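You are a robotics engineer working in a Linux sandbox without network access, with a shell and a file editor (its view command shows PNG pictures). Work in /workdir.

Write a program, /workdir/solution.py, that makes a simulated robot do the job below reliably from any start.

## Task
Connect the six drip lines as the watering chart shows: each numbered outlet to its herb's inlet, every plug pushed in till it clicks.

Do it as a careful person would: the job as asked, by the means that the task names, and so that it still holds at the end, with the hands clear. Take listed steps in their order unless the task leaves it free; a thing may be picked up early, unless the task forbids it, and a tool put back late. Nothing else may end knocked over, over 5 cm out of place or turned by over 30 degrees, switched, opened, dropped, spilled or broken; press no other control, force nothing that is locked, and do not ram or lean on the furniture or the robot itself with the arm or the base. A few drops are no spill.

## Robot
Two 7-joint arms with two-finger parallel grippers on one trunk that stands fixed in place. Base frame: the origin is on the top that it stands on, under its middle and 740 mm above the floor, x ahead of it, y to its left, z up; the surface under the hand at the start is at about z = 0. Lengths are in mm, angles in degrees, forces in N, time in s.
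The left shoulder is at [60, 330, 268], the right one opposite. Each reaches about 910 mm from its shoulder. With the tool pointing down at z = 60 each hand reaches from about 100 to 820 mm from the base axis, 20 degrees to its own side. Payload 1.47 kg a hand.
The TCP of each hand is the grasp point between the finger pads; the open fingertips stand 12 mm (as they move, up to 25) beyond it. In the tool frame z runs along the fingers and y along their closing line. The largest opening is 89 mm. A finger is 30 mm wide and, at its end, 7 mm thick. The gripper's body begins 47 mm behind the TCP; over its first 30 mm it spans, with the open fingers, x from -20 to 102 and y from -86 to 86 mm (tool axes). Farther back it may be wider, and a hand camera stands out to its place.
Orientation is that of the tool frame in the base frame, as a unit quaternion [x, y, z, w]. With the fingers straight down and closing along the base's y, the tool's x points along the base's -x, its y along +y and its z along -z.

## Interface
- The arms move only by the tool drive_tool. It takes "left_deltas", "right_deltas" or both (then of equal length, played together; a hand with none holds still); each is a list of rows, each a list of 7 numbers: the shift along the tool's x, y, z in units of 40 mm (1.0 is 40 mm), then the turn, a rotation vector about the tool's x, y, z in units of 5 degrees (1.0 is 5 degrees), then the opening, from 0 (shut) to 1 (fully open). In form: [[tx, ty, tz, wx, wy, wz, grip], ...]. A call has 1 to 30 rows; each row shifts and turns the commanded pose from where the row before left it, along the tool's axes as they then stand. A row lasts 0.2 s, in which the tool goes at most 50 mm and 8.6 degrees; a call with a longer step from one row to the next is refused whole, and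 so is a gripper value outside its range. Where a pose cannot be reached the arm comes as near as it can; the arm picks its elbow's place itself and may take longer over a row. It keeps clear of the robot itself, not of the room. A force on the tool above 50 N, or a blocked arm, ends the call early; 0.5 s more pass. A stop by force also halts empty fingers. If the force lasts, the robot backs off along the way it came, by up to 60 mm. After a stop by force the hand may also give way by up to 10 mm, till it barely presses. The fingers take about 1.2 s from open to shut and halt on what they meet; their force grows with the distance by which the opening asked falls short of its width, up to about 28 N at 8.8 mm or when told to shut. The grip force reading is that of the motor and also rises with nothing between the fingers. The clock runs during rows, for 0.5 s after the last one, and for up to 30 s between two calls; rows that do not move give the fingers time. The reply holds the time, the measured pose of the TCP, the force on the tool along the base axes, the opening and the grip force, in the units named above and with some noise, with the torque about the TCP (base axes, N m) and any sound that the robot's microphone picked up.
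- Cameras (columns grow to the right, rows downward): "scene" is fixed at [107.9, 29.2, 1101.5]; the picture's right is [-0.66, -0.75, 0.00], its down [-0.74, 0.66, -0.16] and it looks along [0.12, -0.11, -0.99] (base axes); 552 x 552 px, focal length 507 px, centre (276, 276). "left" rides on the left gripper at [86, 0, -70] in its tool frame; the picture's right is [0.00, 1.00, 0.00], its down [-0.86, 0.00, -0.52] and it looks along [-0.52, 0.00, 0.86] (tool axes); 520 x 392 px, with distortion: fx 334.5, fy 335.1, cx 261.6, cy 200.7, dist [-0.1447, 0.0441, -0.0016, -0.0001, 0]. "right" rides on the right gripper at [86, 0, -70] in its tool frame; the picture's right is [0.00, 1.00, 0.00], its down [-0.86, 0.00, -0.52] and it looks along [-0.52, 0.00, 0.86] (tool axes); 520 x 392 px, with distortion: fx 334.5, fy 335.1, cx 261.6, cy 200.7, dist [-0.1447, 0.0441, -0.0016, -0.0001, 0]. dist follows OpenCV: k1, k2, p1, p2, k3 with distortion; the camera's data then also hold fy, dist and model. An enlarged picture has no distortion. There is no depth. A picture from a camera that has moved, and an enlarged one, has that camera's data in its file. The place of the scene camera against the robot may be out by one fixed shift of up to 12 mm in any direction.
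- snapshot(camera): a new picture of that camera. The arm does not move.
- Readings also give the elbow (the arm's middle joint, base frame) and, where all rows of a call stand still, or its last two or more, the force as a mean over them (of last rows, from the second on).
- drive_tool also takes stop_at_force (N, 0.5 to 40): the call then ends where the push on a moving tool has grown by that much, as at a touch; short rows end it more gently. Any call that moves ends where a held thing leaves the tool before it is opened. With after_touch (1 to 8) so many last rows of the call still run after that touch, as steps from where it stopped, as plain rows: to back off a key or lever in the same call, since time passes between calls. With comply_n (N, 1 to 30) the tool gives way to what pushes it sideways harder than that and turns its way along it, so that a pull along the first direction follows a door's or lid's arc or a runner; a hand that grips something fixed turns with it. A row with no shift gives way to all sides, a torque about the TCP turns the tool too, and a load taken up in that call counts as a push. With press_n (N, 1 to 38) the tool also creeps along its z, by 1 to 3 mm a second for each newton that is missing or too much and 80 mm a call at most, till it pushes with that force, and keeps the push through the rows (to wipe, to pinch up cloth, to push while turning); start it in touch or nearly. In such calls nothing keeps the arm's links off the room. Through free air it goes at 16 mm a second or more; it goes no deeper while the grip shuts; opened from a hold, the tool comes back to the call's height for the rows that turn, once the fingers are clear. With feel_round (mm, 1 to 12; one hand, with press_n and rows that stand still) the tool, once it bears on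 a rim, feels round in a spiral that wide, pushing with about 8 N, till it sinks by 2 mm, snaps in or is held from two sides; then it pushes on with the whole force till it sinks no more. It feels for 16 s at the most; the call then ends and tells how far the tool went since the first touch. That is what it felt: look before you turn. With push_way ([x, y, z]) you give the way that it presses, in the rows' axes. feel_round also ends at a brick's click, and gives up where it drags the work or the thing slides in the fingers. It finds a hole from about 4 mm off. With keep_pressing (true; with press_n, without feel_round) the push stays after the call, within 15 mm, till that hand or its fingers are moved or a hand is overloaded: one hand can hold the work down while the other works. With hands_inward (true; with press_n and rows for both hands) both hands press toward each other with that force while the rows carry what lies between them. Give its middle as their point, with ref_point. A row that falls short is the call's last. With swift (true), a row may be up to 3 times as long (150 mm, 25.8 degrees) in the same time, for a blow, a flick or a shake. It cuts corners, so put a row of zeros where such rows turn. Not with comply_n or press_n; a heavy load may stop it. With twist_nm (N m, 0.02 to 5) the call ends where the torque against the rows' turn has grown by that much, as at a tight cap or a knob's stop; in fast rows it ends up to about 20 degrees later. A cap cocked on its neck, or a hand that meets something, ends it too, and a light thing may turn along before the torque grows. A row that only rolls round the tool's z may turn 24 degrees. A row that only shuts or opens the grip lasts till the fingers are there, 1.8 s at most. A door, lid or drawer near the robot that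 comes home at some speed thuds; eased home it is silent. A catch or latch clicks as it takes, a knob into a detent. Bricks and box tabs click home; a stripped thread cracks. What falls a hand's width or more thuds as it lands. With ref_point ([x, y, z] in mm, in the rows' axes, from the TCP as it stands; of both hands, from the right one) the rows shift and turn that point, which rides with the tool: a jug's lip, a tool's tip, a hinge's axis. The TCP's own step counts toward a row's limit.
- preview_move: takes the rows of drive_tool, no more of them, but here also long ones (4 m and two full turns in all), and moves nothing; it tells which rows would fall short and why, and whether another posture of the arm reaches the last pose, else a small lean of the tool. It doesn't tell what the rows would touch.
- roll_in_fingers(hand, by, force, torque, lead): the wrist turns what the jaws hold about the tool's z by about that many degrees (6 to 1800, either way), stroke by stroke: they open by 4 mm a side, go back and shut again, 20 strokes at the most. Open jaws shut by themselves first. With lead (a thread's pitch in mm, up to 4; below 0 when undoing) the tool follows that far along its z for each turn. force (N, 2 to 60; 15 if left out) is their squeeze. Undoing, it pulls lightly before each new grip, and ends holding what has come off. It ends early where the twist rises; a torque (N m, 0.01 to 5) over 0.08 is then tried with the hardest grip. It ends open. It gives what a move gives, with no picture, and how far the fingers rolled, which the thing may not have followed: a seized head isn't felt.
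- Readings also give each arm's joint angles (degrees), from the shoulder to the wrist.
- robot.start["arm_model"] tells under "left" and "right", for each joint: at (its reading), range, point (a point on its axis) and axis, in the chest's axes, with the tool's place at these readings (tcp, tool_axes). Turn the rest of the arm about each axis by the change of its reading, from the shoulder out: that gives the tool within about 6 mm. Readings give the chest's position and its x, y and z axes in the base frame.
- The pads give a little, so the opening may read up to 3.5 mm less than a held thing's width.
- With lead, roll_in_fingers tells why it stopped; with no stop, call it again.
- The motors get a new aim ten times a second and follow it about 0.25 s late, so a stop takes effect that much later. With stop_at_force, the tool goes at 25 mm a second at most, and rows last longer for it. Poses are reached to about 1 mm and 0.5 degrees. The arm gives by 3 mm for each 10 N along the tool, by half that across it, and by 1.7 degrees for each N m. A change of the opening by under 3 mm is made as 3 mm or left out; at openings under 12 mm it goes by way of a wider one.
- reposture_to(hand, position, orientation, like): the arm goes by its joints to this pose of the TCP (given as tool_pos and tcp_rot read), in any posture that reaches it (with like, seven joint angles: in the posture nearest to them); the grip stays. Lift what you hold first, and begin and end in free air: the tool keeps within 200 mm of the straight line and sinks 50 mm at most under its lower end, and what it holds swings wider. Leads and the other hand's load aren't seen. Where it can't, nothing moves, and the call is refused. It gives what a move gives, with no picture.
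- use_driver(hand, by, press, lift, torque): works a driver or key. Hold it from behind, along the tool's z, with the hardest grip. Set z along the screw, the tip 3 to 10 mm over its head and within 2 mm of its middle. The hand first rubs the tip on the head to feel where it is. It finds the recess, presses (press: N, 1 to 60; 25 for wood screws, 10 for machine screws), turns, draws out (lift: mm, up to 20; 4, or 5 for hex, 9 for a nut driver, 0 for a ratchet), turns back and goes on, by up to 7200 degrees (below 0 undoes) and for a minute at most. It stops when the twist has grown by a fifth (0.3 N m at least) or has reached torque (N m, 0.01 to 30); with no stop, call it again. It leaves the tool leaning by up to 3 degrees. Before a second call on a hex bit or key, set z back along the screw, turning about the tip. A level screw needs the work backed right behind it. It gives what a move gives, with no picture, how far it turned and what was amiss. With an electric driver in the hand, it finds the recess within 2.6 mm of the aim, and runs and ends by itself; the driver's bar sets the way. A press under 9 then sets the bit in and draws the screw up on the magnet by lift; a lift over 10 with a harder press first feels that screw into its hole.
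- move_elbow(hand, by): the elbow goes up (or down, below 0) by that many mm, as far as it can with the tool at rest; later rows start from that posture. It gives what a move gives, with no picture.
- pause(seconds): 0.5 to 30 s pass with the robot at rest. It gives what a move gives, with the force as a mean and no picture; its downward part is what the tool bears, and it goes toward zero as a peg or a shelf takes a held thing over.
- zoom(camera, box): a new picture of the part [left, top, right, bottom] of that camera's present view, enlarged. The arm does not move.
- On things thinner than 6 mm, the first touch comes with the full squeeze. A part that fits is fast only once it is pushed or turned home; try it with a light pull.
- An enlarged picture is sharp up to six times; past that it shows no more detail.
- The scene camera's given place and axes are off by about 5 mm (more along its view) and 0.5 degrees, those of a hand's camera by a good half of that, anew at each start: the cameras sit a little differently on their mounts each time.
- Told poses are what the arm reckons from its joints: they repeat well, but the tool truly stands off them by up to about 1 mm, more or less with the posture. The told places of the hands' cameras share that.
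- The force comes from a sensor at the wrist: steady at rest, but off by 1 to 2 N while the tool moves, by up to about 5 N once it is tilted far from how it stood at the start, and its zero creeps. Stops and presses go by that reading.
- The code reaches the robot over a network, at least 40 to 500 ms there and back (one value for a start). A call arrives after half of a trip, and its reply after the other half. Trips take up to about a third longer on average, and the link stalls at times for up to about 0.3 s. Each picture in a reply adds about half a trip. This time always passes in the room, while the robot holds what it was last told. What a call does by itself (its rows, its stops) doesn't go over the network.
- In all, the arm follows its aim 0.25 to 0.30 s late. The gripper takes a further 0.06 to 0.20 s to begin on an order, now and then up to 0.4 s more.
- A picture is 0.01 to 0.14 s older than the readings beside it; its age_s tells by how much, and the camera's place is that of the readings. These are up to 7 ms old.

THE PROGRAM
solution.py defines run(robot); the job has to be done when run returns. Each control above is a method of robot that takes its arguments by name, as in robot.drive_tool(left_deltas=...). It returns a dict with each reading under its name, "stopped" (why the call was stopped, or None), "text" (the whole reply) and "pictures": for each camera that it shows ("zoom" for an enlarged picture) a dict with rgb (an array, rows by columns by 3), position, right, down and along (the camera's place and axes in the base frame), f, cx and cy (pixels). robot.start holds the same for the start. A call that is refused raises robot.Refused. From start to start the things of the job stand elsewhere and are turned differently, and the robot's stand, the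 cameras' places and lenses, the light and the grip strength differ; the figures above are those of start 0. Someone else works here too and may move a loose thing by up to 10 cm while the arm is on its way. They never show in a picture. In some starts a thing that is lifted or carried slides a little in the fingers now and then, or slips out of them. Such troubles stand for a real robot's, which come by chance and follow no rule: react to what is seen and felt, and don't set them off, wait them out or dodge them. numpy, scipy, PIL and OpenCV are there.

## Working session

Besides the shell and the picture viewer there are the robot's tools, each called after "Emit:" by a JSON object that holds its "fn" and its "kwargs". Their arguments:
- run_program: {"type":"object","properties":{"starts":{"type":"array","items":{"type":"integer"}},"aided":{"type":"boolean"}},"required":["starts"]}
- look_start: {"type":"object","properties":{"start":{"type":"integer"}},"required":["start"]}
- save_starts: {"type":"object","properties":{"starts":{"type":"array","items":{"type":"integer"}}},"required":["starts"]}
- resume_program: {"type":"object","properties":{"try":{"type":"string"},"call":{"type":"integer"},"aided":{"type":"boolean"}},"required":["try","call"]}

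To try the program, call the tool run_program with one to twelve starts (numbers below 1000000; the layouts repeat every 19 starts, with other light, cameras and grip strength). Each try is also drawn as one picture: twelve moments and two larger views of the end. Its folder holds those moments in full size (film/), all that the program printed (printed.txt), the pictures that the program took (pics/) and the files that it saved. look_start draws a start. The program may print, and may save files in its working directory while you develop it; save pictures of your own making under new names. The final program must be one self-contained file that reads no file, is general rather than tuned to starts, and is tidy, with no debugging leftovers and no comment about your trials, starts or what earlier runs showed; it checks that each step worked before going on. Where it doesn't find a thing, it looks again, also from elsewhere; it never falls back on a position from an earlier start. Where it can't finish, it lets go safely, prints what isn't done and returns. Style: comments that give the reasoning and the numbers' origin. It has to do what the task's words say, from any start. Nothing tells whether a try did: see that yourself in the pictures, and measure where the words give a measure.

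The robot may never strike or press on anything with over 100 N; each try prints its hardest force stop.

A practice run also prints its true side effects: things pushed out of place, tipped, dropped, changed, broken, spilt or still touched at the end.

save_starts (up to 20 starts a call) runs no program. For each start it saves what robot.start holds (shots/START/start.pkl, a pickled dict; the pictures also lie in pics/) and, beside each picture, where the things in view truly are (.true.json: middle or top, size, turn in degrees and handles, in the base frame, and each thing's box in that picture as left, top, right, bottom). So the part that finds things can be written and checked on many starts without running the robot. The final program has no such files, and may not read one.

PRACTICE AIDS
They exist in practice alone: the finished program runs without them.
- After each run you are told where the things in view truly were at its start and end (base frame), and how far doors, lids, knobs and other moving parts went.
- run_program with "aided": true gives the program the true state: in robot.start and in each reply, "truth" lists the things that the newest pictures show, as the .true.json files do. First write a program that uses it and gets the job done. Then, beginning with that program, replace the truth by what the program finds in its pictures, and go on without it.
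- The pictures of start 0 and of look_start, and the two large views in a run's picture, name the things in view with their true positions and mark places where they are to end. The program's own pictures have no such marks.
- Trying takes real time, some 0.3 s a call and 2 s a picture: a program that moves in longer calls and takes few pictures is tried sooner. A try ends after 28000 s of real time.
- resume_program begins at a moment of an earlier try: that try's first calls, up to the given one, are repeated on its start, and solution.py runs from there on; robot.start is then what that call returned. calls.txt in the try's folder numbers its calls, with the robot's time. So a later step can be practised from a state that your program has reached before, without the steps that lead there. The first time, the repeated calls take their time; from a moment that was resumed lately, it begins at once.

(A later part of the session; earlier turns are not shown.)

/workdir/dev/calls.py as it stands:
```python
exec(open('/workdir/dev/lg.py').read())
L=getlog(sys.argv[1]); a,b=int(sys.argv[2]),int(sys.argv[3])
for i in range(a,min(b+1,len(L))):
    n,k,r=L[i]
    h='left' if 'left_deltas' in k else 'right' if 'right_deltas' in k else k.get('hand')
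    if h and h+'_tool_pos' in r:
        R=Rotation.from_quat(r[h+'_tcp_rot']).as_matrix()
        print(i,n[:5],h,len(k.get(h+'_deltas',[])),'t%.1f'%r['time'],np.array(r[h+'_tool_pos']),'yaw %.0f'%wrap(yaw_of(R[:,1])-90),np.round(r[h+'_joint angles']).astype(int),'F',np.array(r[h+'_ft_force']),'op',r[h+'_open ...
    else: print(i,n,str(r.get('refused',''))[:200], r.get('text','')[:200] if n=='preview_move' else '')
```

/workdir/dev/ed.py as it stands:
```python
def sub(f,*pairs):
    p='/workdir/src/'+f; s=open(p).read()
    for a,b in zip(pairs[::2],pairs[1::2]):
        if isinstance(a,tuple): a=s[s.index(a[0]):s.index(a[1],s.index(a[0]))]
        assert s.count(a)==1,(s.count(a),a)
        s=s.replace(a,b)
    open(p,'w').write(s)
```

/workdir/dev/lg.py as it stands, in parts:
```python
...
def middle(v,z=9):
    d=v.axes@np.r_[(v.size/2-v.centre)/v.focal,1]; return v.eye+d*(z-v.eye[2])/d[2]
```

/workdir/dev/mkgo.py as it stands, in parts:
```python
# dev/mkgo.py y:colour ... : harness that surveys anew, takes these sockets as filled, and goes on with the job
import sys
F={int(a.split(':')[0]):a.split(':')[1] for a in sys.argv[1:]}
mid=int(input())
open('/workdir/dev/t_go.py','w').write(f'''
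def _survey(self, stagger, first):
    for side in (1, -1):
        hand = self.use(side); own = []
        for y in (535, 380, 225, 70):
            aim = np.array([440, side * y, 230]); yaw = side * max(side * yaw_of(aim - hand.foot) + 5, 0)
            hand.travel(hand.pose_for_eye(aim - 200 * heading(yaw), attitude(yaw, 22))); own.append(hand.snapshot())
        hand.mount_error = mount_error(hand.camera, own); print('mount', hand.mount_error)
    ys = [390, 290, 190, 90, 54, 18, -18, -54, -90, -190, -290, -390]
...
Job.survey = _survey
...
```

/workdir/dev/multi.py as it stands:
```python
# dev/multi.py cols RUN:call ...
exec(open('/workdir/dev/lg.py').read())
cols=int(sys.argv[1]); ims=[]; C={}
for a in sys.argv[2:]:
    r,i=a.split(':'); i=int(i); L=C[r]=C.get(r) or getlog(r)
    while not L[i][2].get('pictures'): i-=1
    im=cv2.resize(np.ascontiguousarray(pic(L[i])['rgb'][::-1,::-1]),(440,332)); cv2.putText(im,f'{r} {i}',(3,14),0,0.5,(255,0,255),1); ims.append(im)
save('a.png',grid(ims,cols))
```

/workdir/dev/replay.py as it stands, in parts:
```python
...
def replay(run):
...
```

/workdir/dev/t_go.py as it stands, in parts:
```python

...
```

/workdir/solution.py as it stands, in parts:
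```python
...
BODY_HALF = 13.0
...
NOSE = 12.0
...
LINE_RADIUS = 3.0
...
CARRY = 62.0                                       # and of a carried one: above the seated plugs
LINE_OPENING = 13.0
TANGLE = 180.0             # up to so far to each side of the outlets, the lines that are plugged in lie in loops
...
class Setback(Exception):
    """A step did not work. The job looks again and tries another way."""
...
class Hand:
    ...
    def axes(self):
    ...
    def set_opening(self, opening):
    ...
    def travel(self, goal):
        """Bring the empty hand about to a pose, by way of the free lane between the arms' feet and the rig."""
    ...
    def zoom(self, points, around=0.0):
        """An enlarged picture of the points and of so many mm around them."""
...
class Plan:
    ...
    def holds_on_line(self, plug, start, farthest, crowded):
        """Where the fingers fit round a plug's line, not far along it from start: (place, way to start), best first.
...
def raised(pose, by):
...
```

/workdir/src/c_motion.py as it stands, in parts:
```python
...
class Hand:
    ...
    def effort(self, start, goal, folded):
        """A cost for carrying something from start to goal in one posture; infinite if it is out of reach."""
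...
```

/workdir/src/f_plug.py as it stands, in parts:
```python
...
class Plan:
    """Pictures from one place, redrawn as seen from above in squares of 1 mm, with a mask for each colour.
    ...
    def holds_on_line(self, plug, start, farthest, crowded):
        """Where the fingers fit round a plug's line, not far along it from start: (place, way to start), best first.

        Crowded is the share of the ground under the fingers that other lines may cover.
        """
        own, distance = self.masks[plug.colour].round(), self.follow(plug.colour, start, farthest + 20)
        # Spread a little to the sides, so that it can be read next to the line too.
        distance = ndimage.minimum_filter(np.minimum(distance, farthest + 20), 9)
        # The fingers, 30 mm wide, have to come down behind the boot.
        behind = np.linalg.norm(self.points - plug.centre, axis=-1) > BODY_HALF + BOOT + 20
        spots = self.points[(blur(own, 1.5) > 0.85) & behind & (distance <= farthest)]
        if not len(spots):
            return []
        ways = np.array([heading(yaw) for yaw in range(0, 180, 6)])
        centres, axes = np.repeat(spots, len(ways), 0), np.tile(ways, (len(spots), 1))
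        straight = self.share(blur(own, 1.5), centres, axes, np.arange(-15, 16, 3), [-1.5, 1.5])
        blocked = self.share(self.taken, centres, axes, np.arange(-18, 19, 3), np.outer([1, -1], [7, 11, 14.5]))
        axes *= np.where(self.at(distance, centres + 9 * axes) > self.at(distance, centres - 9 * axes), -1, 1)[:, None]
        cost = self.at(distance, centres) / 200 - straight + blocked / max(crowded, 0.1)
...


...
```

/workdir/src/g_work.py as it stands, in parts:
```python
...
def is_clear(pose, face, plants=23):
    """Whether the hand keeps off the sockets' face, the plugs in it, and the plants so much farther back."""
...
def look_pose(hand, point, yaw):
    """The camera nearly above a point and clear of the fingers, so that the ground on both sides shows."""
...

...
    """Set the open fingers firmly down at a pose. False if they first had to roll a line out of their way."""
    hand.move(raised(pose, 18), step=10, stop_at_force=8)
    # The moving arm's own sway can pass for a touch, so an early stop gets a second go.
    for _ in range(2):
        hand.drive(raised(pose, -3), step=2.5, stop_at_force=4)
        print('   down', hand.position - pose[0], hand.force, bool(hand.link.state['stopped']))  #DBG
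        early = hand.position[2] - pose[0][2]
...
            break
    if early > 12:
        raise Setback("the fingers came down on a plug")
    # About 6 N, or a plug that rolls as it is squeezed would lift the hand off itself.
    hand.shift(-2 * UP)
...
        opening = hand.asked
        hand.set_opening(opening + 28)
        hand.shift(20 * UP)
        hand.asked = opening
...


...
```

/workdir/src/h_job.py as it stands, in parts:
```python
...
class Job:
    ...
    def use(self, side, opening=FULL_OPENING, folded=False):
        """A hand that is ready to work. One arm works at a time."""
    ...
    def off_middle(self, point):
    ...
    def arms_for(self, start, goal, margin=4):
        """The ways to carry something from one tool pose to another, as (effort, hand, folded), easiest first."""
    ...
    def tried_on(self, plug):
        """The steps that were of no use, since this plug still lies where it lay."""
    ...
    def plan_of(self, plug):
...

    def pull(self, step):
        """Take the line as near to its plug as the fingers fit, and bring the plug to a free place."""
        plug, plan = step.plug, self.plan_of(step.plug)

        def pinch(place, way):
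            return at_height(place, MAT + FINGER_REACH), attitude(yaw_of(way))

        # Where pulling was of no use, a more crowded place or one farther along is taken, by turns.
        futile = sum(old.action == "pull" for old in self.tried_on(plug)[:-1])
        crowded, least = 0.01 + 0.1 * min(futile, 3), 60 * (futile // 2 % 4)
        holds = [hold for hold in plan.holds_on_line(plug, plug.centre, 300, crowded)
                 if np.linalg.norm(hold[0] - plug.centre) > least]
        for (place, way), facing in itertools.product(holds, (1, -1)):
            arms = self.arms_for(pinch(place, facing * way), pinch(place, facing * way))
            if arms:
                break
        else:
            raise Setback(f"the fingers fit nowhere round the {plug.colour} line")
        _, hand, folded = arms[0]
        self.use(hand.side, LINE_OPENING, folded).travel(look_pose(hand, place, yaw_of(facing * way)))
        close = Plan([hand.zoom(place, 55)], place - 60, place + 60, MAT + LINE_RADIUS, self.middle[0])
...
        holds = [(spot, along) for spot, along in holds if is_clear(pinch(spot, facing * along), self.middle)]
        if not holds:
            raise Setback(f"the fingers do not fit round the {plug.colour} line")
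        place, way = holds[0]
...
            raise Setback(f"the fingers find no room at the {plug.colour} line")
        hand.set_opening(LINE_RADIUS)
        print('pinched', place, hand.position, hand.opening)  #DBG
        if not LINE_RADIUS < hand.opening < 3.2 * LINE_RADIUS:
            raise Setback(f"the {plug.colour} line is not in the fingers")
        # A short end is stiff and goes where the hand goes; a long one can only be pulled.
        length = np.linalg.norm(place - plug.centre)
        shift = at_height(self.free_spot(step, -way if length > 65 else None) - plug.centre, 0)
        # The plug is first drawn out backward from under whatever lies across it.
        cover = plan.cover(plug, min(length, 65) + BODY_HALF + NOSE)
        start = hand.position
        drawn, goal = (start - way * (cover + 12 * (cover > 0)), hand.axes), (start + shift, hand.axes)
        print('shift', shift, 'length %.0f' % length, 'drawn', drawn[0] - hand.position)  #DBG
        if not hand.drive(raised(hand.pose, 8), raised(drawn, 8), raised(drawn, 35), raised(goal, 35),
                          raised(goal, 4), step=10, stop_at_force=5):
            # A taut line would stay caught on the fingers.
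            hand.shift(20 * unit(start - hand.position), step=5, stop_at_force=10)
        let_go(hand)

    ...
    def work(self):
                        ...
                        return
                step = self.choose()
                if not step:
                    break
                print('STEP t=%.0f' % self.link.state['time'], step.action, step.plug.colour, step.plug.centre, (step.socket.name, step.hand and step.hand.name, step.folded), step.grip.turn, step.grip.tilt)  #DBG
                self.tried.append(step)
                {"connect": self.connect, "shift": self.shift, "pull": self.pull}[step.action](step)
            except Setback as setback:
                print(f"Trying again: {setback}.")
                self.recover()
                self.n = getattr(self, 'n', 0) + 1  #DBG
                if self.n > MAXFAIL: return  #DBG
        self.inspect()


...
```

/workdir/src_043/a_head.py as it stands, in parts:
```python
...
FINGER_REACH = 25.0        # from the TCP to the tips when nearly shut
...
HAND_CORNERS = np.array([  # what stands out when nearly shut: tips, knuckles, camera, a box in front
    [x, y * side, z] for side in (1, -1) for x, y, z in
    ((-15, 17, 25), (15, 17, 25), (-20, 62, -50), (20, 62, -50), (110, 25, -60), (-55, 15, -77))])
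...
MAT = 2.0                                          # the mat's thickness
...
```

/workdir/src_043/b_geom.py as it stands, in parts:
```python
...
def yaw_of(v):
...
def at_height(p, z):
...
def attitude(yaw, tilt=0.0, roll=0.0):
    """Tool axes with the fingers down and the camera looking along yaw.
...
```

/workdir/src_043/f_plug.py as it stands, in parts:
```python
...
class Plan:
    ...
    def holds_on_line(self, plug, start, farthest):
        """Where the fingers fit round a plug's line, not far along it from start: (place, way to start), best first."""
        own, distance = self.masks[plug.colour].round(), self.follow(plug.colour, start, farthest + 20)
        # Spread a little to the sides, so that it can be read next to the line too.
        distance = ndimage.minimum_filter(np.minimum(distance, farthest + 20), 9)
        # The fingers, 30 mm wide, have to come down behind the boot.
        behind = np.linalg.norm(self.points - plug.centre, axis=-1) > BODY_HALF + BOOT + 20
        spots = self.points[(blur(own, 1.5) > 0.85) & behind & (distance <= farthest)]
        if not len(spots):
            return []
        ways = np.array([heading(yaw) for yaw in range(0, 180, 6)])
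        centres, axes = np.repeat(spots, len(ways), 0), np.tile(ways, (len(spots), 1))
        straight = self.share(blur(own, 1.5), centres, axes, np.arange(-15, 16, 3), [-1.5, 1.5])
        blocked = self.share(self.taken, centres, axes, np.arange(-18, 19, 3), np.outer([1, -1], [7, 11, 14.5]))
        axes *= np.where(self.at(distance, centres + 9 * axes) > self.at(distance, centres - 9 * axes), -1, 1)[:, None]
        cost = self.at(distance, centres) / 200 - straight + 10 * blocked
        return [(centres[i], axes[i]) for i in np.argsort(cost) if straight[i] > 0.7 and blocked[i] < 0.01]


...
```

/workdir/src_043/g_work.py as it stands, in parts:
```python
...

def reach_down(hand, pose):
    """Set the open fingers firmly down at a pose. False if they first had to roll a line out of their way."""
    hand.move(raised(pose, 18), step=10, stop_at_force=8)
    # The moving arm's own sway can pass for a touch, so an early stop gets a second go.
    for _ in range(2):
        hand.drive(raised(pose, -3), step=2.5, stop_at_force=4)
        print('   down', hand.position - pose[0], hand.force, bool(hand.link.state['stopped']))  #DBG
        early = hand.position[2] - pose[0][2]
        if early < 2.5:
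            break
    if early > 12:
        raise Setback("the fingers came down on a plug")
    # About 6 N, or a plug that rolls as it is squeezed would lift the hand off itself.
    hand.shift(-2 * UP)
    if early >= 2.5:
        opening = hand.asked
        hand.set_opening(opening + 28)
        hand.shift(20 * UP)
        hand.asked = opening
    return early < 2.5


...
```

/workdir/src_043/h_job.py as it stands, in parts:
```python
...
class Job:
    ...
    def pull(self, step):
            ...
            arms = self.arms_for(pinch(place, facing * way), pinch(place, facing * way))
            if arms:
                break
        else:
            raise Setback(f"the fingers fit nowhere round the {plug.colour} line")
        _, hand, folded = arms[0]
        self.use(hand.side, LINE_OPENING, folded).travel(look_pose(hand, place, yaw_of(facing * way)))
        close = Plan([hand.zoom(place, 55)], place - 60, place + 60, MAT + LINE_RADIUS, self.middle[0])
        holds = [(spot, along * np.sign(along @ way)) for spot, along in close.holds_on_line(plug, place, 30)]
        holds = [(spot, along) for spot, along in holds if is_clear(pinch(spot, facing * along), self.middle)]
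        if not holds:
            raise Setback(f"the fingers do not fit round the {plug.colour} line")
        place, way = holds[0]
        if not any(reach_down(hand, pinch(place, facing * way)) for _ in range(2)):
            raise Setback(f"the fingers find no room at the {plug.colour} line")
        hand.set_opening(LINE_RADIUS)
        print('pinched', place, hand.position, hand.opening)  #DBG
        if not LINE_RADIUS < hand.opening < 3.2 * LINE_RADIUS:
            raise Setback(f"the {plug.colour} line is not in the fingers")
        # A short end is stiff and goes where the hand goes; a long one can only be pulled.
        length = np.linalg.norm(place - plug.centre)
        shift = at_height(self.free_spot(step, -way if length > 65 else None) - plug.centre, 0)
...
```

```bash
cd /workdir && python3 - <<'E'
exec(open('/workdir/dev/ed.py').read())
sub('h_job.py','''        holds = [(spot, along * np.sign(along @ way)) for spot, along in close.holds_on_line(plug, place, 30)]''',
'''        holds = [(spot, along * np.sign(along @ way)) for spot, along in close.holds_on_line(plug, place, 30, crowded)]''',
'''        if not any(reach_down(hand, pinch(place, facing * way)) for _ in range(2)):''',
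'''        # Lines that cannot be rolled away may stay under the fingers, as this one then lies on top of them.
        if not any(reach_down(hand, pinch(place, facing * way), leeway) for leeway in (2.5, 3 * LINE_RADIUS)):''')
sub('g_work.py','''def reach_down(hand, pose):''','''def reach_down(hand, pose, leeway=2.5):''',
'''        if early < 2.5:
            break''','''        if early < leeway:
            break''','''    if early >= 2.5:''','''    if early >= leeway:''','''    return early < 2.5''','''    return early < leeway''')
E
sh dev/build.sh; echo -160 | python3 dev/mkgo.py -70:yellow -106:blue -142:orange -178:white -214:green; cat >> dev/t_go.py <<'E'
_choose = Job.choose
def _c(self):
    if self.sockets[8].colour: raise Exception('test over')
    return _choose(self)
Job.choose = _c
E
cat src/*.py dev/rec.py dev/t_go.py > solution.py
```

```text
undefined set() set()
unused set()
long [] lines 1719
```

Emit:
{"fn": "resume_program", "kwargs": {"try": "044_start157", "call": 352, "aided": true}}

```text
start 157: the program ran to its end; ended at 1369 s after 429 calls; force stops 0; side effects: none; picture: runs/045_start157/film.png
truly, at the start (base frame, mm): red drip line middle [217.0, -195.0, 5.0]; red plug middle [217.0, 112.0, 9.0], turned -110.0 degrees; blue drip line middle [240.0, -123.0, 5.0]; blue plug middle [238.0, 184.0, 9.0], turned -125.0 degrees; blue plug middle [243.0, -430.0, 9.0], turned -108.0 degrees; yellow drip line middle [256.0, -190.0, 5.0]; yellow plug middle [260.0, 117.0, 9.0], turned -38.0 degrees; yellow plug middle [252.0, -497.0, 9.0], turned -112.0 degrees; green drip line middle [298.0, -182.0, 5.0]; green plug middle [301.0, 125.0, 9.0], turned -81.0 degrees; green plug middle [294.0, -489.0, 9.0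], turned -74.0 degrees; orange drip line middle [338.0, -194.0, 5.0]; orange plug middle [341.0, 113.0, 9.0], turned 63.0 degrees; orange plug middle [343.0, -501.0, 9.0], turned 94.0 degrees; white drip line middle [363.0, -126.0, 5.0]; white plug middle [362.0, 181.0, 9.0], turned -79.0 degrees
truly, at the end (base frame, mm): red drip line middle [309.0, -285.0, 26.0]; red plug middle [411.0, -224.0, 24.0], turned 118.0 degrees; red plug middle [428.0, -450.0, 42.0], turned 91.0 degrees; blue drip line middle [299.0, -272.0, 22.0]; blue plug middle [428.0, -106.0, 42.0], turned -122.0 degrees; blue plug middle [428.0, -350.0, 42.0], turned -151.0 degrees; yellow drip line middle [317.0, -38.0, 23.0]; yellow plug middle [428.0, 130.0, 42.0], turned -89.0 degrees; yellow plug middle [428.0, -70.0, 42.0], turned -164.0 degrees; green drip line middle [322.0, -145.0, 20.0]; green plug middle [428.0, 30.0, 42.0], turned -89.0 degrees; green plug middle [428.0, -214.0, 42.0], turned -152.0 degrees; orange drip line middle [328.0, -3.0, 22.0]; orange plug middle [428.0, 230.0, 42.0], turned -90.0 degrees; orange plug middle [428.0, -142.0, 42.0], turned -142.0 degrees; white drip line middle [308.0, -340.0, 20.0]
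```

```bash
cd /workdir && grep -E "STEP|Trying|pinched|shift \[|Stopped" runs/045_start157/printed.txt | sed -E "s/STEP t=[0-9]+ //; s/Trying again: /   !! /; s/ +9\.\]/]/" | cut -c1-100 | head -24; ls runs/045_start157/pics | head -0; python3 dev/multi.py 3 $(grep -E "do not fit|came down|not in the fingers|no room" runs/045_start157/printed.txt | head -6 | sed -E 's/^\[([0-9]+)\].*/045_start157:\1/')
```

```text
[30] pull red [ 412. -214.] ('socket -250', None, False) 0 7.0
[30]    !! the fingers fit nowhere round the red line.
[36] pull red [ 412. -214.] ('socket -250', None, False) 0 7.0
[36]    !! the fingers fit nowhere round the red line.
[44] pull red [ 412. -214.] ('socket -250', None, False) 0 7.0
[44]    !! the fingers fit nowhere round the red line.
[52] pull red [ 412. -214.] ('socket -250', None, False) 0 7.0
[52]    !! the fingers fit nowhere round the red line.
[60] pull red [ 412. -214.] ('socket -250', None, False) 0 7.0
[60]    !! the fingers fit nowhere round the red line.
[68] pull red [ 412. -214.] ('socket -250', None, False) 0 7.0
[68]    !! the fingers fit nowhere round the red line.
[76] shift white [ 281. -577.] ('socket -550', 'right', False) 0 7.0
[99] connect blue [ 259. -478.] ('socket -350', 'right', False) 0 7.0
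[135] connect red [ 220. -494.] ('socket -450', 'right', True) 0 7.0
[182] connect green [292. 131.] ('socket 30', 'left', False) 0 7.0
[220] connect yellow [259. 179.] ('socket 130', 'left', False) 0 7.0
[256] connect white [ 263. -648.] ('socket -550', 'right', False) 0 7.0
[313] connect orange [326. 144.] ('socket 230', 'left', False) 0 7.0
[350] pull red [ 417. -214.] ('socket -250', None, False) 0 7.0
[350]    !! the fingers fit nowhere round the red line.
[356] pull red [ 417. -214.] ('socket -250', None, False) 0 7.0
[356]    !! the fingers fit nowhere round the red line.
[364] pull red [ 417. -214.] ('socket -250', None, False) 0 7.0Traceback (most recent call last):
  File "/workdir/dev/multi.py", line 8, in <module>
    save('a.png',grid(ims,cols))
                 ~~~~^^^^^^^^^^
  File "<string>", line 12, in grid
    return _nx.concatenate(arrs, 0, dtype=dtype, casting=casting)
           ~~~~~~~~~~~~~~~^^^^^^^^^^^^^^^^^^^^^^^^^^^^^^^^^^^^^^^
ValueError: need at least one array to concatenate
```

View /workdir/pics/a.png

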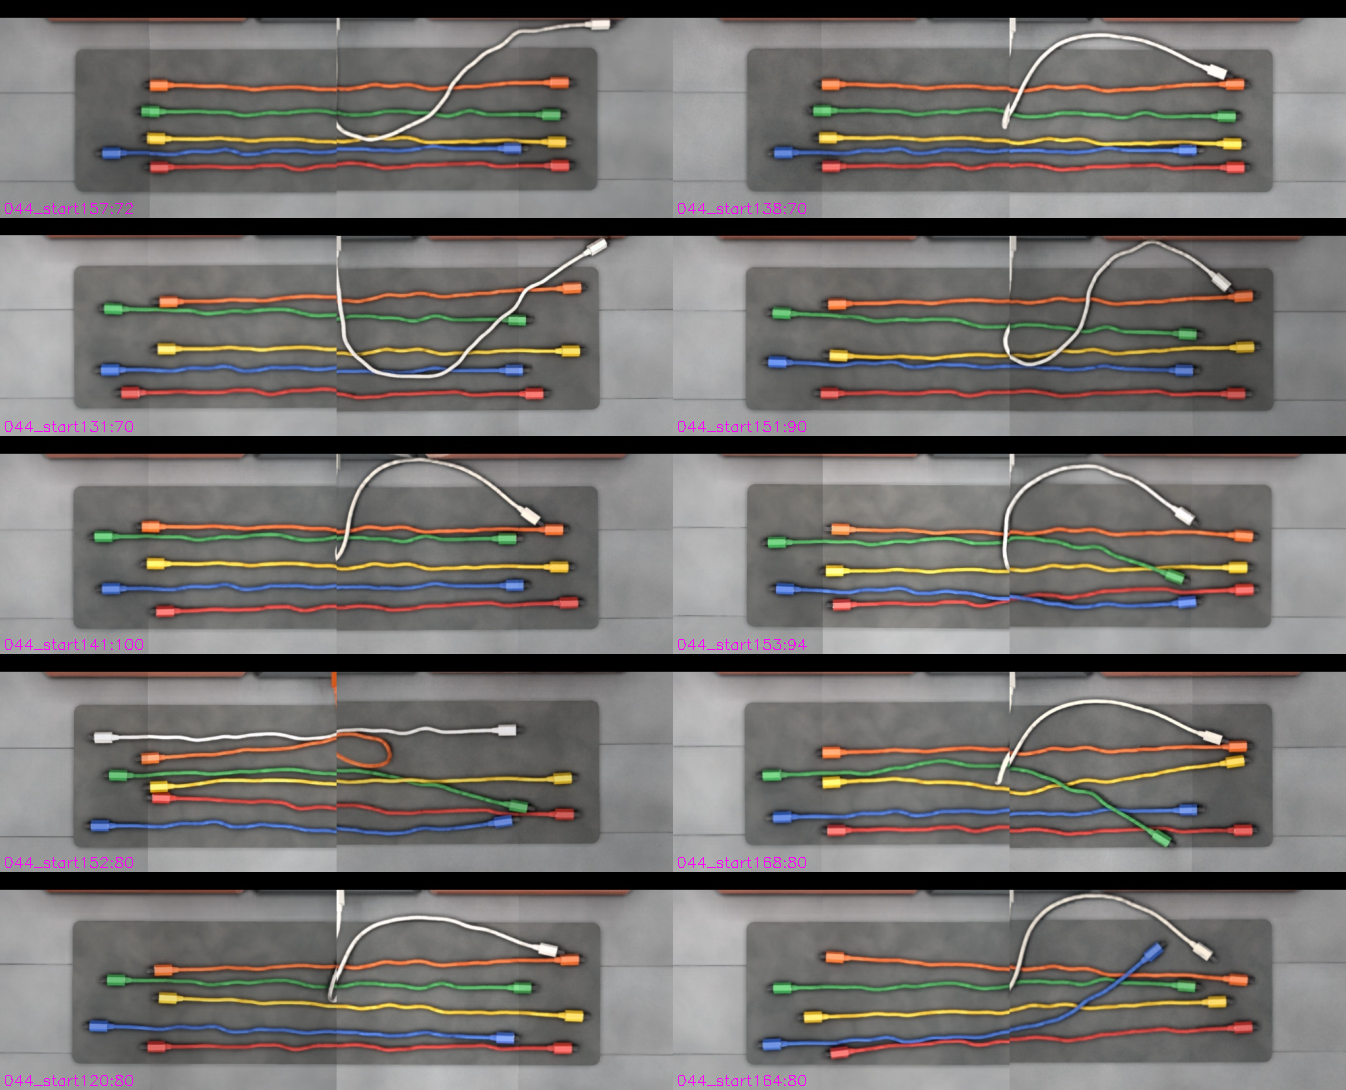

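```bash
cd /workdir && cat dev/opts.py
```

```text
# dev/opts.py RUN:call : list options by cost
exec(open('/workdir/dev/replay.py').read())
_p=print
for a in sys.argv[1:]:
    run,calls=a.split(':'); calls=sorted(map(int,calls.split(',')))
    for kind,job,i,_,l in replay(run):
        if kind=='step' and calls and i>=calls[0]:
            calls.pop(0); _p('==',run,i,l)
            _p([ (s.name[:8],s.colour) for s in job.sockets if s.colour])
            options=[]
            for side, plugs in job.loose.items():
                _p(side,[short(p) for p in plugs])
                for plug in plugs:
                    burden = job.plans[side].burden(plug, plugs)
                    if burden: _p('  burden',short(burden),'on',short(plug))
                    for order, socket in job.sockets_for(plug):
                        options += [(order + 45 * bool(burden) + cost, step,'n') for cost, step in job.steps_for(plug, socket, side)]
                        if burden:
                            options += [(order + cost, step,'b') for cost, step in job.steps_to_clear(burden, side)]
                    if job.off_middle(plug.centre) < TANGLE:
                        options += [(c,s,'t') for c,s in job.steps_to_clear(plug, side)]
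            seen=set()
            for c,s,k in sorted(options,key=lambda o:o[0]):
                key=(id(s.plug),s.action)
                if key in seen: continue
                seen.add(key); _p('   %.0f'%c,k,s.action,short(s.plug),s.socket.name[:8],s.grip)
                if len(seen)>6: break
            if not calls: break
```

```bash
cd /workdir && cat > dev/t_h.py <<'E'
exec(open('/workdir/dev/replay.py').read())
import sys
for kind,job,i,_,l in replay('044_start157'):
    if kind=='step' and i in (360,):
        plug=[p for p in job.loose[-1] if p.colour=='red' and p.centre[0]>400][0]; plan=job.plans[-1]
        pickle.dump((plug,job.plans,job.middle),open('/tmp/h.pkl','wb'))
        for c in (0.11,0.21,0.31,0.6):
            H=plan.holds_on_line(plug,plug.centre,300,c)
            ok=[(p,w,f) for p,w in H for f in (1,-1) if job.arms_for(*[(at_height(p,MAT+FINGER_REACH),attitude(yaw_of(f*w)))]*2)]
            sys.stdout.write(f'{c} {len(H)} {len(ok)} {[(p.round().tolist(),round(yaw_of(w))) for p,w in H[:3]]} {[(p.round().tolist(),round(yaw_of(f*w))) for p,w,f in ok[:3]]}\n')
        p,w=H[0]
        for f in (1,-1):
            pose=(at_height(p,MAT+FINGER_REACH),attitude(yaw_of(f*w)))
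            sys.stdout.write(f'{(pose[0]+HAND_CORNERS@pose[1].T-job.middle).round()[:, [0,2]].tolist()} {[h.effort(pose,pose,False) for h in job.hands.values()]}\n')
        break
E
python3 dev/t_h.py 2>&1 | tail -8 | cut -c1-400
```

```text
0.11 0 0 [] []
0.21 1 0 [([372.0, -192.0, 9.0], -60)] []
0.31 109 89 [([370.0, -178.0, 9.0], -90), ([370.0, -179.0, 9.0], -90), ([372.0, -192.0, 9.0], -60)] [([370.0, -178.0, 9.0], -90), ([370.0, -178.0, 9.0], 90), ([370.0, -179.0, 9.0], -90)]
0.6 462 195 [([370.0, -178.0, 9.0], -90), ([370.0, -179.0, 9.0], -90), ([370.0, -180.0, 9.0], -90)] [([370.0, -178.0, 9.0], -90), ([370.0, -178.0, 9.0], 90), ([370.0, -179.0, 9.0], -90)]
[[-51.0, -39.0], [-51.0, -39.0], [-6.0, 36.0], [-6.0, 36.0], [-43.0, 46.0], [-53.0, 63.0], [-85.0, -39.0], [-85.0, -39.0], [-130.0, 36.0], [-130.0, 36.0], [-93.0, 46.0], [-83.0, 63.0]] [inf, np.float64(7.479627697953956)]
[[-85.0, -39.0], [-85.0, -39.0], [-130.0, 36.0], [-130.0, 36.0], [-93.0, 46.0], [-83.0, 63.0], [-51.0, -39.0], [-51.0, -39.0], [-6.0, 36.0], [-6.0, 36.0], [-43.0, 46.0], [-53.0, 63.0]] [np.float64(12.891219123884287), inf]
```

```bash
cd /workdir && python3 - <<'E'
exec(open('/workdir/dev/ed.py').read())
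sub('f_plug.py','''- straight + blocked / max(crowded, 0.1)''','''- straight + 10 * blocked''')
sub('h_job.py',('''        # Where pulling was of no use, a more crowded''','''        for (place, way), facing in itertools.product(holds, (1, -1)):'''),
'''        # Where pulling was of no use, places farther along come first, and one among other lines will do.
        futile = sum(old.action == "pull" for old in self.tried_on(plug)[:-1])
        crowded = 0.4 if futile else 0.01
        holds = sorted(plan.holds_on_line(plug, plug.centre, 300, crowded),
                       key=lambda hold: np.linalg.norm(hold[0] - plug.centre) < 60 * (futile % 4))
''')
E
sh dev/build.sh; cat src/*.py dev/rec.py dev/t_go.py > solution.py; echo "MAXFAIL=5" >> solution.py
```

```text
undefined set() set()
unused set()
long [] lines 1719
```

Emit:
{"fn": "resume_program", "kwargs": {"try": "044_start157", "call": 352, "aided": true}}

```text
start 157: the program ran to its end; ended at 931 s after 146 calls; force stops 0; side effects: none; picture: runs/046_start157/film.png
truly, at the start (base frame, mm): red drip line middle [217.0, -195.0, 5.0]; red plug middle [217.0, 112.0, 9.0], turned -110.0 degrees; blue drip line middle [240.0, -123.0, 5.0]; blue plug middle [238.0, 184.0, 9.0], turned -125.0 degrees; blue plug middle [243.0, -430.0, 9.0], turned -108.0 degrees; yellow drip line middle [256.0, -190.0, 5.0]; yellow plug middle [260.0, 117.0, 9.0], turned -38.0 degrees; yellow plug middle [252.0, -497.0, 9.0], turned -112.0 degrees; green drip line middle [298.0, -182.0, 5.0]; green plug middle [301.0, 125.0, 9.0], turned -81.0 degrees; green plug middle [294.0, -489.0, 9.0], turned -74.0 degrees; orange drip line middle [338.0, -194.0, 5.0]; orange plug middle [341.0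, 113.0, 9.0], turned 63.0 degrees; orange plug middle [343.0, -501.0, 9.0], turned 94.0 degrees; white drip line middle [363.0, -126.0, 5.0]; white plug middle [362.0, 181.0, 9.0], turned -79.0 degrees
truly, at the end (base frame, mm): red drip line middle [258.0, -229.0, 14.0]; red plug middle [384.0, -187.0, 19.0], turned 73.0 degrees; red plug middle [219.0, -497.0, 10.0], turned 1.0 degrees; blue drip line middle [236.0, -222.0, 14.0]; blue plug middle [428.0, -106.0, 42.0], turned -42.0 degrees; blue plug middle [255.0, -480.0, 10.0], turned -71.0 degrees; yellow drip line middle [295.0, -58.0, 14.0]; yellow plug middle [264.0, 181.0, 9.0], turned 5.0 degrees; yellow plug middle [428.0, -70.0, 42.0], turned -120.0 degrees; green drip line middle [316.0, -141.0, 16.0]; green plug middle [293.0, 133.0, 9.0], turned -2.0 degrees; green plug middle [428.0, -215.0, 42.0], turned -103.0 degrees; orange drip line middle [348.0, -97.0, 15.0]; orange plug middle [327.0, 150.0, 9.0], turned 24.0 degrees; orange plug middle [428.0, -143.0, 42.0], turned 5.0 degrees; white drip line middle [260.0, -313.0, 12.0]
```

```bash
cd /workdir && grep -E "STEP|Trying|pinched|shift \[|Stopped|down" runs/046_start157/printed.txt | sed -E "s/STEP t=[0-9]+ //; s/Trying again: /   !! /; s/ +9\.\]/]/" | cut -c1-100 | head -34
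```

```text
[30] pull red [ 411. -214.] ('socket -250', None, False) 0 7.0
[30]    !! the fingers fit nowhere round the red line.
[36] pull red [ 412. -214.] ('socket -250', None, False) 0 7.0
[41]    down [ 1.3  0.6 11.1] [-0.3 -0.9  3.3] True
[42]    down [ 1.4  0.5 10.8] [-0.8 -0.6  3.5] True
[47]    down [ 1.7  1.1 10.9] [ 0.3 -0.6  3. ] True
[48]    down [ 1.4  1.2 10.5] [ 0.5 -0.3  3.4] True
[51]    !! the fingers find no room at the red line.
[60] pull red [ 395. -188.] ('socket -250', None, False) 0 7.0
[60]    !! the fingers fit nowhere round the red line.
[68] pull red [ 395. -188.] ('socket -250', None, False) 0 7.0
[73]    down [0.4 0.4 8. ] [-2.1 -1.3  4. ] True
[74]    down [0.7 0.7 7.6] [-1.5 -1.3  4.2] True
[79]    down [1.1 0.5 8.9] [-1.5 -0.8  2.3] True
[81] pinched [ 364. -137.    5.] [ 365.2 -136.5   34.5] 4.8
[81] shift [ -77. -196.    0.] length 60 drawn [ 0. 95.  0.]
[92] connect red [ 379. -182.] ('socket -250', 'right', False) 0 7.0
[100]    down [ 2.8  0.  16.8] [-1.  -2.3  4.9] True
[101]    down [-0.7  0.2  4.7] [-2.3 -1.   3.1] True
[108]    down [ 3.3  1.2 19.3] [-2.5  0.   4.8] True
[109]    down [ 4.3  2.3 17.6] [-2.5  0.   5.3] True
[109]    !! the fingers came down on a plug.
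[118] shift red [ 387. -179.] ('socket -250', 'right', False) 80 12
[126]    down [ 0.4  0.4 14.6] [-2.4 -0.1  3.6] True
[127]    down [ 0.9  0.3 13.5] [-2.9 -0.6  4.9] True
[127]    !! the fingers came down on a plug.
[136] shift red [ 387. -179.] ('socket -250', 'right', False) 0 7.0
[143]    !! the right arm was held up.
```

```bash
cd /workdir && python3 dev/calls.py 046_start157 80 87 | cut -c1-200; grep -E "close|pick" runs/046_start157/printed.txt | cut -c1-170; python3 dev/multi.py 3 046_start157:40 046_start157:72 046_start157:91 046_start157:96 046_start157:99 046_start157:125
```

```text
80 drive right 1 t810.1 [ 365.1 -136.7   35.2] yaw -90 [ 59   3 -26 152   4  25 -61] F [-1.3 -0.5  3.9] op 13.1  
81 drive right 1 t811.2 [ 365.2 -136.5   34.5] yaw -90 [ 59   4 -26 152   3  25 -60] F [-0.6 -0.7  3.3] op 4.8  
82 drive right 30 t814.1 [ 363.1 -104.9   40.2] yaw -90 [ 61   5 -23 148   4  28 -56] F [-3.6 -2.5  0. ] op 4.4  stopped in row 6 (right hand): the force on the tool changed by as much as was asked; t
83 drive right 5 t815.8 [ 366.1 -123.7   38.1] yaw -90 [ 59   4 -24 150   4  26 -58] F [-1.2 -0.8  0.5] op 4.8  
84 drive right 1 t817.3 [ 366.2 -123.7   38.2] yaw -90 [ 59   4 -24 150   4  26 -58] F [-0.1 -1.4  0.8] op 20.3  
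85 drive right 7 t819.5 [ 365.8 -123.7   87.3] yaw -90 [ 58  -5 -24 149  -4  36 -53] F [-0.9 -0.9  0.2] op 20.7  
86 drive right 15 t823.4 [ 290.1 -477.9  384.9] yaw -90 [ 39 -58 -52 114 -11 107 -89] F [-1.5 -0.1  0.5] op 88.7  
87 zoom  
[95] close [ 376.4 -191.1   11.9] yaw -41.7 pitch -14.2 roll 14.1 clarity 2.31 true [-1.1  1.8  6.3] tilt 66
[98] pick [ 375.6 -188.2   18.8] yaw -43.8 pitch -23.5 roll 16.0 clarity 2.43 lean 0 [ 76.1 -10.6 -50.8 156.2 -29.1  30.9 -87.6] true [-0.3 -1.2 -0.4] tilt 66
[106] pick [ 381.6 -182.6   20.1] yaw -37.0 pitch -22.6 roll -27.2 clarity 2.27 lean 0 [  91.4  -10.6  -72.9  148.7    2.4   40.5 -118.8] true [ 0.7 -1.8  1.3] tilt 75
[121] close [ 383.9 -186.3   17.6] yaw -46.5 pitch -0.1 roll -23.6 clarity 2.72 true [-1.6 -1.   1.4] tilt 75
[124] pick [ 382.5 -185.9   18.8] yaw -40.5 pitch -11.5 roll -22.6 clarity 2.78 lean 0 [  89.5  -42.1  -77.3  158.9  -67.3   40.1 -144.5] true [-0.3 -1.5  0.4] tilt 75
[139] close [ 384.9 -190.3   14.2] yaw -37.5 pitch -12.7 roll -28.6 clarity 2.66 true [-2.7  2.9  5. ] tilt 75
[142] pick [ 383.1 -187.7   18.4] yaw -37.1 pitch -14.2 roll -24.2 clarity 2.86 lean 0 [ 60.5  -7.7 -34.9 155.7 -22.1  28.8 -97.4] true [-0.9  0.3  0.8] tilt 75
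```

View /workdir/pics/a.png

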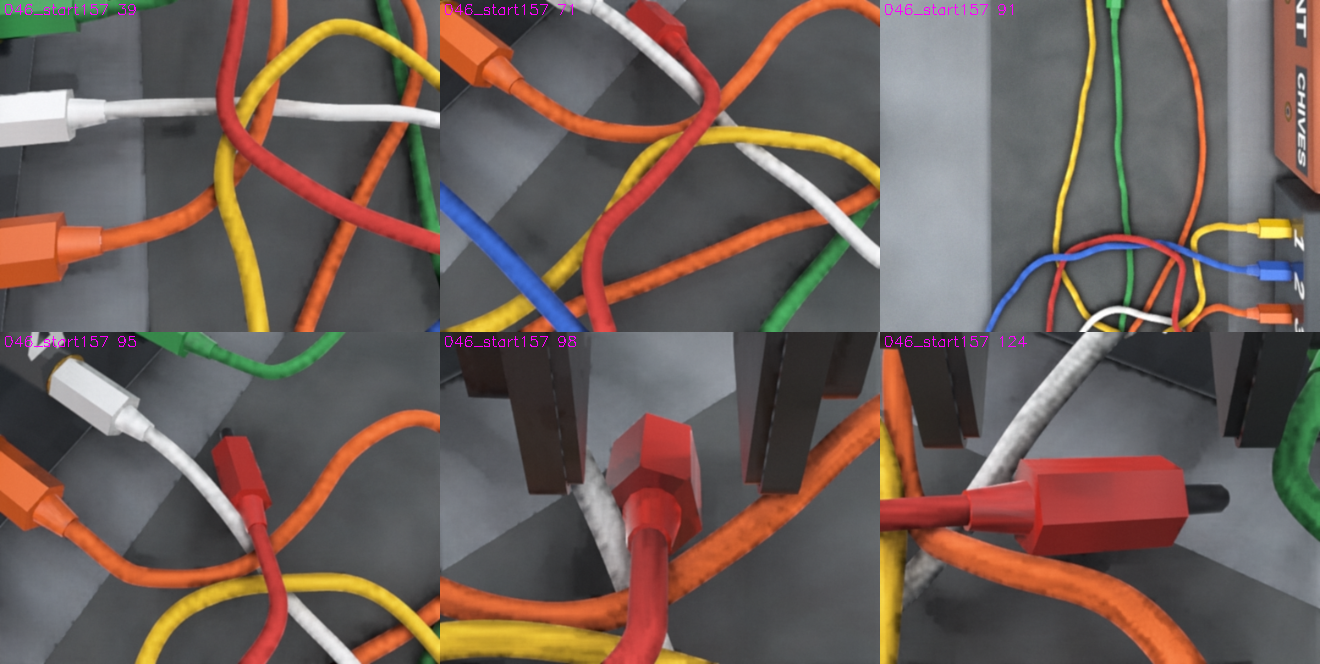

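```bash
cd /workdir && python3 - <<'E'
exec(open('/workdir/dev/ed.py').read())
sub('h_job.py',('''        # Lines that cannot be rolled away may stay''','''            raise Setback(f"the fingers find no room at the {plug.colour} line")'''),
'''        # In a crowded place other lines may stay under the fingers, as this one mostly lies on top of them.
        if not any(reach_down(hand, pinch(place, facing * way), 12 if futile else 2.5) for _ in range(2)):
''',
('''        # The plug is first drawn out backward from under whatever lies across it.''','''        start = hand.position'''),
'''        # The plug is first drawn out backward from under whatever lies across it.
        cover, height = plan.cover(plug, min(length, 65) + BODY_HALF + NOSE), 35
        if self.off_middle(place) < TANGLE / 2:
            # Before the outlets there is no way through the loops but over them.
            cover, height = 0, CARRY + min(length, 65) / 2
''',
'''raised(drawn, 35), raised(goal, 35),''','''raised(drawn, height), raised(goal, height),''')
E
sh dev/build.sh; cat src/*.py dev/rec.py dev/t_go.py > solution.py; echo "MAXFAIL=5" >> solution.py
```

```text
undefined set() set()
unused set()
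long [] lines 1722
```

Emit:
{"fn": "resume_program", "kwargs": {"try": "044_start157", "call": 352, "aided": true}}

```text
start 157: the program ran to its end; ended at 884 s after 110 calls; force stops 0; side effects: none; picture: runs/047_start157/film.png
truly, at the start (base frame, mm): red drip line middle [217.0, -195.0, 5.0]; red plug middle [217.0, 112.0, 9.0], turned -110.0 degrees; blue drip line middle [240.0, -123.0, 5.0]; blue plug middle [238.0, 184.0, 9.0], turned -125.0 degrees; blue plug middle [243.0, -430.0, 9.0], turned -108.0 degrees; yellow drip line middle [256.0, -190.0, 5.0]; yellow plug middle [260.0, 117.0, 9.0], turned -38.0 degrees; yellow plug middle [252.0, -497.0, 9.0], turned -112.0 degrees; green drip line middle [298.0, -182.0, 5.0]; green plug middle [301.0, 125.0, 9.0], turned -81.0 degrees; green plug middle [294.0, -489.0, 9.0], turned -74.0 degrees; orange drip line middle [338.0, -194.0, 5.0]; orange plug middle [341.0, 113.0, 9.0], turned 63.0 degrees; orange plug middle [343.0, -501.0, 9.0], turned 94.0 degrees; white drip line middle [363.0, -126.0, 5.0]; white plug middle [362.0, 181.0, 9.0], turned -79.0 degrees
truly, at the end (base frame, mm): red drip line middle [259.0, -234.0, 15.0]; red plug middle [390.0, -195.0, 14.0], turned 87.0 degrees; red plug middle [219.0, -497.0, 10.0], turned 2.0 degrees; blue drip line middle [233.0, -229.0, 15.0]; blue plug middle [428.0, -106.0, 42.0], turned -75.0 degrees; blue plug middle [257.0, -483.0, 10.0], turned -91.0 degrees; yellow drip line middle [291.0, -62.0, 15.0]; yellow plug middle [263.0, 181.0, 9.0], turned 4.0 degrees; yellow plug middle [428.0, -70.0, 42.0], turned -151.0 degrees; green drip line middle [316.0, -141.0, 16.0]; green plug middle [293.0,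 132.0, 9.0], turned -2.0 degrees; green plug middle [428.0, -214.0, 42.0], turned -167.0 degrees; orange drip line middle [348.0, -97.0, 16.0]; orange plug middle [327.0, 147.0, 9.0], turned 21.0 degrees; orange plug middle [427.0, -142.0, 41.0], turned -172.0 degrees; white drip line middle [254.0, -315.0, 14.0]
```

```bash
cd /workdir && grep -E "STEP|Trying|pinched|shift \[|Stopped|down|clicked" runs/047_start157/printed.txt | sed -E "s/STEP t=[0-9]+ //; s/Trying again: /   !! /; s/ +9\.\]/]/" | cut -c1-100 | head -34
```

```text
[30] pull red [ 412. -214.] ('socket -250', None, False) 0 7.0
[30]    !! the fingers fit nowhere round the red line.
[36] pull red [ 412. -214.] ('socket -250', None, False) 0 7.0
[41]    down [ 1.7  0.2 11.5] [ 0.6 -1.3  3.5] True
[43] pinched [ 346. -162.    5.] [ 347.1 -162.2   36.9] 2.5
[43]    !! the red line is not in the fingers.
[52] pull red [ 396. -199.] ('socket -250', None, False) 0 7.0
[52]    !! the fingers fit nowhere round the red line.
[60] pull red [ 396. -199.] ('socket -250', None, False) 0 7.0
[65]    down [ 1.7 -0.4 13.4] [-0.1 -2.3  3.8] True
[66]    down [ 1.7 -0.2 13. ] [ 0.4 -2.4  4.1] True
[66]    !! the fingers came down on a plug.
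[75] pull red [ 389. -186.] ('socket -250', None, False) 0 7.0
[75]    !! the fingers fit nowhere round the red line.
[83] pull red [ 389. -186.] ('socket -250', None, False) 0 7.0
[88]    down [ 0.6  1.5 11.8] [-1.7 -1.5  4.9] True
[90] pinched [ 369. -131.    5.] [ 369.7 -130.2   37. ] 3.2
[90] shift [ -71. -198.    0.] length 59 drawn [0. 0. 0.]
[101] connect red [ 386. -188.] ('socket -250', 'right', False) 0 7.0
[107]    !! the red plug does not show clearly.
```

```bash
cd /workdir && python3 - <<'E'
exec(open('/workdir/dev/ed.py').read())
sub('h_job.py',('''    def pull(self, step):''','''        # A short end is stiff'''),
'''    def pinch_line(self, plug):
        """Take a line as near to its plug as the fingers fit: (hand, place, way to the plug)."""
        def pinch(place, way):
            return at_height(place, MAT + FINGER_REACH), attitude(yaw_of(way))

        # Where pulling was of no use, places farther along come first, and one among other lines will do.
        futile = sum(old.action == "pull" for old in self.tried_on(plug)[:-1])
        crowded = futile > 0 or self.off_middle(plug.centre) < TANGLE / 2
        holds = sorted(self.plan_of(plug).holds_on_line(plug, plug.centre, 300, crowded),
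                       key=lambda hold: np.linalg.norm(hold[0] - plug.centre) < 60 * (futile % 4))
        for (place, way), facing in itertools.product(holds, (1, -1)):
            arms = self.arms_for(pinch(place, facing * way), pinch(place, facing * way))
            if arms:
                break
        else:
            raise Setback(f"the fingers fit nowhere round the {plug.colour} line")
        _, hand, folded = arms[0]
        # Before the outlets the line lies up on others, at a height that one picture does not tell.
        # So it is looked at again from the new place, and the fingers open wider and stop higher.
        heaped = self.off_middle(place) < TANGLE / 2
        self.use(hand.side, LINE_OPENING + 7 * heaped, folded)
        for reach in (30, 10) if heaped else (30,):
            hand.travel(look_pose(hand, place, yaw_of(facing * way)))
            close = Plan([hand.zoom(place, 55)], place - 60, place + 60, MAT + LINE_RADIUS, self.middle[0])
            holds = [(spot, along * np.sign(along @ way))
                     for spot, along in close.holds_on_line(plug, place, reach, crowded)]
            holds = [(spot, along) for spot, along in holds if is_clear(pinch(spot, facing * along), self.middle)]
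            if not holds:
                raise Setback(f"the fingers do not fit round the {plug.colour} line")
            place, way = holds[0]
        if not any(reach_down(hand, pinch(place, facing * way), 18 if crowded else 2.5) for _ in range(2)):
            raise Setback(f"the fingers find no room at the {plug.colour} line")
        hand.set_opening(LINE_RADIUS)
        print('pinched', place, hand.position, hand.opening)  #DBG
        if not 1.25 * LINE_RADIUS < hand.opening < 3.2 * LINE_RADIUS:
            raise Setback(f"the {plug.colour} line is not in the fingers")
        return hand, place, way

    def pull(self, step):
        """Bring a plug to a free place by its line."""
        plug, plan = step.plug, self.plan_of(step.plug)
        hand, place, way = self.pinch_line(plug)
''')
sub('f_plug.py','''        Crowded is the share of the ground under the fingers that other lines may cover.''','''        If crowded, other lines may cover some of the ground under the fingers.''',
'''        return [(centres[i], axes[i]) for i in np.argsort(cost) if straight[i] > 0.7 and blocked[i] < crowded]''',
'''        fits = (straight > 0.7) & (blocked < (0.4 if crowded else 0.01))
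        return [(centres[i], axes[i]) for i in np.argsort(cost) if fits[i]]''')
sub('g_work.py','''    if early > 12:''','''    if early > max(leeway, 12):''')
E
grep -h pinched runs/0{39,43,44}_start*/printed.txt | awk '{print $NF}' | sort -n | tr '\n' ' '
sh dev/build.sh; cat src/*.py dev/rec.py dev/t_go.py > solution.py; echo "MAXFAIL=5" >> solution.py
```

```text
4.3 4.3 4.3 4.3 4.3 4.3 4.3 4.3 4.4 4.4 4.4 4.4 4.4 4.4 4.4 4.4 4.4 4.4 4.4 4.5 4.5 4.6 4.7 4.7 4.7 4.7 4.7 4.7 4.8 4.8 4.8 4.8 4.8 4.8 4.8 4.8 4.8 4.8 4.8 4.8 4.9 undefined set() set()
unused set()
long [] lines 1732
```

Emit:
{"fn": "resume_program", "kwargs": {"try": "044_start157", "call": 352, "aided": true}}

```text
start 157: the program ran to its end; ended at 1048 s after 188 calls; force stops 0; side effects: none; picture: runs/048_start157/film.png
truly, at the start (base frame, mm): red drip line middle [217.0, -195.0, 5.0]; red plug middle [217.0, 112.0, 9.0], turned -110.0 degrees; blue drip line middle [240.0, -123.0, 5.0]; blue plug middle [238.0, 184.0, 9.0], turned -125.0 degrees; blue plug middle [243.0, -430.0, 9.0], turned -108.0 degrees; yellow drip line middle [256.0, -190.0, 5.0]; yellow plug middle [260.0, 117.0, 9.0], turned -38.0 degrees; yellow plug middle [252.0, -497.0, 9.0], turned -112.0 degrees; green drip line middle [298.0, -182.0, 5.0]; green plug middle [301.0, 125.0, 9.0], turned -81.0 degrees; green plug middle [294.0, -489.0, 9.0], turned -74.0 degrees; orange drip line middle [338.0, -194.0, 5.0]; orange plug middle [341.0, 113.0, 9.0], turned 63.0 degrees; orange plug middle [343.0, -501.0, 9.0], turned 94.0 degrees; white drip line middle [363.0, -126.0, 5.0]; white plug middle [362.0, 181.0, 9.0], turned -79.0 degrees
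truly, at the end (base frame, mm): red drip line middle [270.0, -257.0, 20.0]; red plug middle [428.0, -250.0, 42.0], turned 89.0 degrees; red plug middle [217.0, -497.0, 10.0], turned 17.0 degrees; blue drip line middle [227.0, -251.0, 14.0]; blue plug middle [428.0, -106.0, 42.0], turned -98.0 degrees; blue plug middle [262.0, -489.0, 10.0], turned -50.0 degrees; yellow drip line middle [294.0, -62.0, 16.0]; yellow plug middle [262.0, 181.0, 10.0], turned 4.0 degrees; yellow plug middle [428.0, -70.0, 42.0], turned -151.0 degrees; green drip line middle [316.0, -139.0, 11.0]; green plug middle [299.0, 133.0, 9.0], turned -2.0 degrees; green plug middle [428.0, -214.0, 41.0], turned -135.0 degrees; orange drip line middle [340.0, -97.0, 18.0]; orange plug middle [327.0, 147.0, 9.0], turned 24.0 degrees; orange plug middle [428.0, -142.0, 42.0], turned -149.0 degrees; white drip line middle [251.0, -317.0, 15.0]
```

```bash
cd /workdir && grep -E "STEP|Trying|pinched|shift \[|Stopped|down|clicked" runs/048_start157/printed.txt | sed -E "s/STEP t=[0-9]+ //; s/Trying again: /   !! /; s/ +9\.\]/]/" | cut -c1-100 | head -34
```

```text
[30] pull red [ 412. -214.] ('socket -250', None, False) 0 7.0
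[36]    down [1.5 0.6 7.9] [ 1.  -1.3  4.1] True
[38] pinched [ 357. -236.    5.] [ 357.8 -235.6   33.5] 4.4
[38] shift [ -88. -170.    0.] length 59 drawn [0. 0. 0.]
[49] pull red [ 407. -217.] ('socket -250', None, False) 0 7.0
[54]    !! the fingers do not fit round the red line.
[61] pull red [ 407. -217.] ('socket -250', None, False) 0 7.0
[67]    !! the right arm was held up.
[76] pull red [ 404. -215.] ('socket -250', None, False) 0 7.0
[82]    !! the right arm was held up.
[91] shift red [ 397. -217.] ('socket -250', 'right', False) 80 12
[99]    down [ 0.3  0.1 -2.9] [-1.  -0.7  1. ] False
[101]    !! the fingers missed the red plug.
[112] shift red [ 400. -226.] ('socket -250', 'right', False) 80 12
[120]    down [ 0.3 -0.6  2.4] [-0.7 -0.9  2.6] True
[122]    !! the fingers missed the red plug.
[133] pull red [ 400. -232.] ('socket -250', None, False) 0 7.0
[140]    down [1.  0.9 9.2] [-1.9 -1.7  3.8] True
[142] pinched [ 359. -206.    5.] [ 359.3 -205.5   34.1] 4.4
[142] shift [ -76. -152.    0.] length 49 drawn [0. 0. 0.]
[153] connect red [ 339. -312.] ('socket -250', 'right', False) 0 7.0
[161]    down [ 0.1 -0.8 -3.5] [-0.9 -0.2  0.9] False
[184] clicked True True depth 14.1 [14.1  0.1  0.4] [ 1.  -2.2 -8.7]
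[187] Stopped: test over.
```

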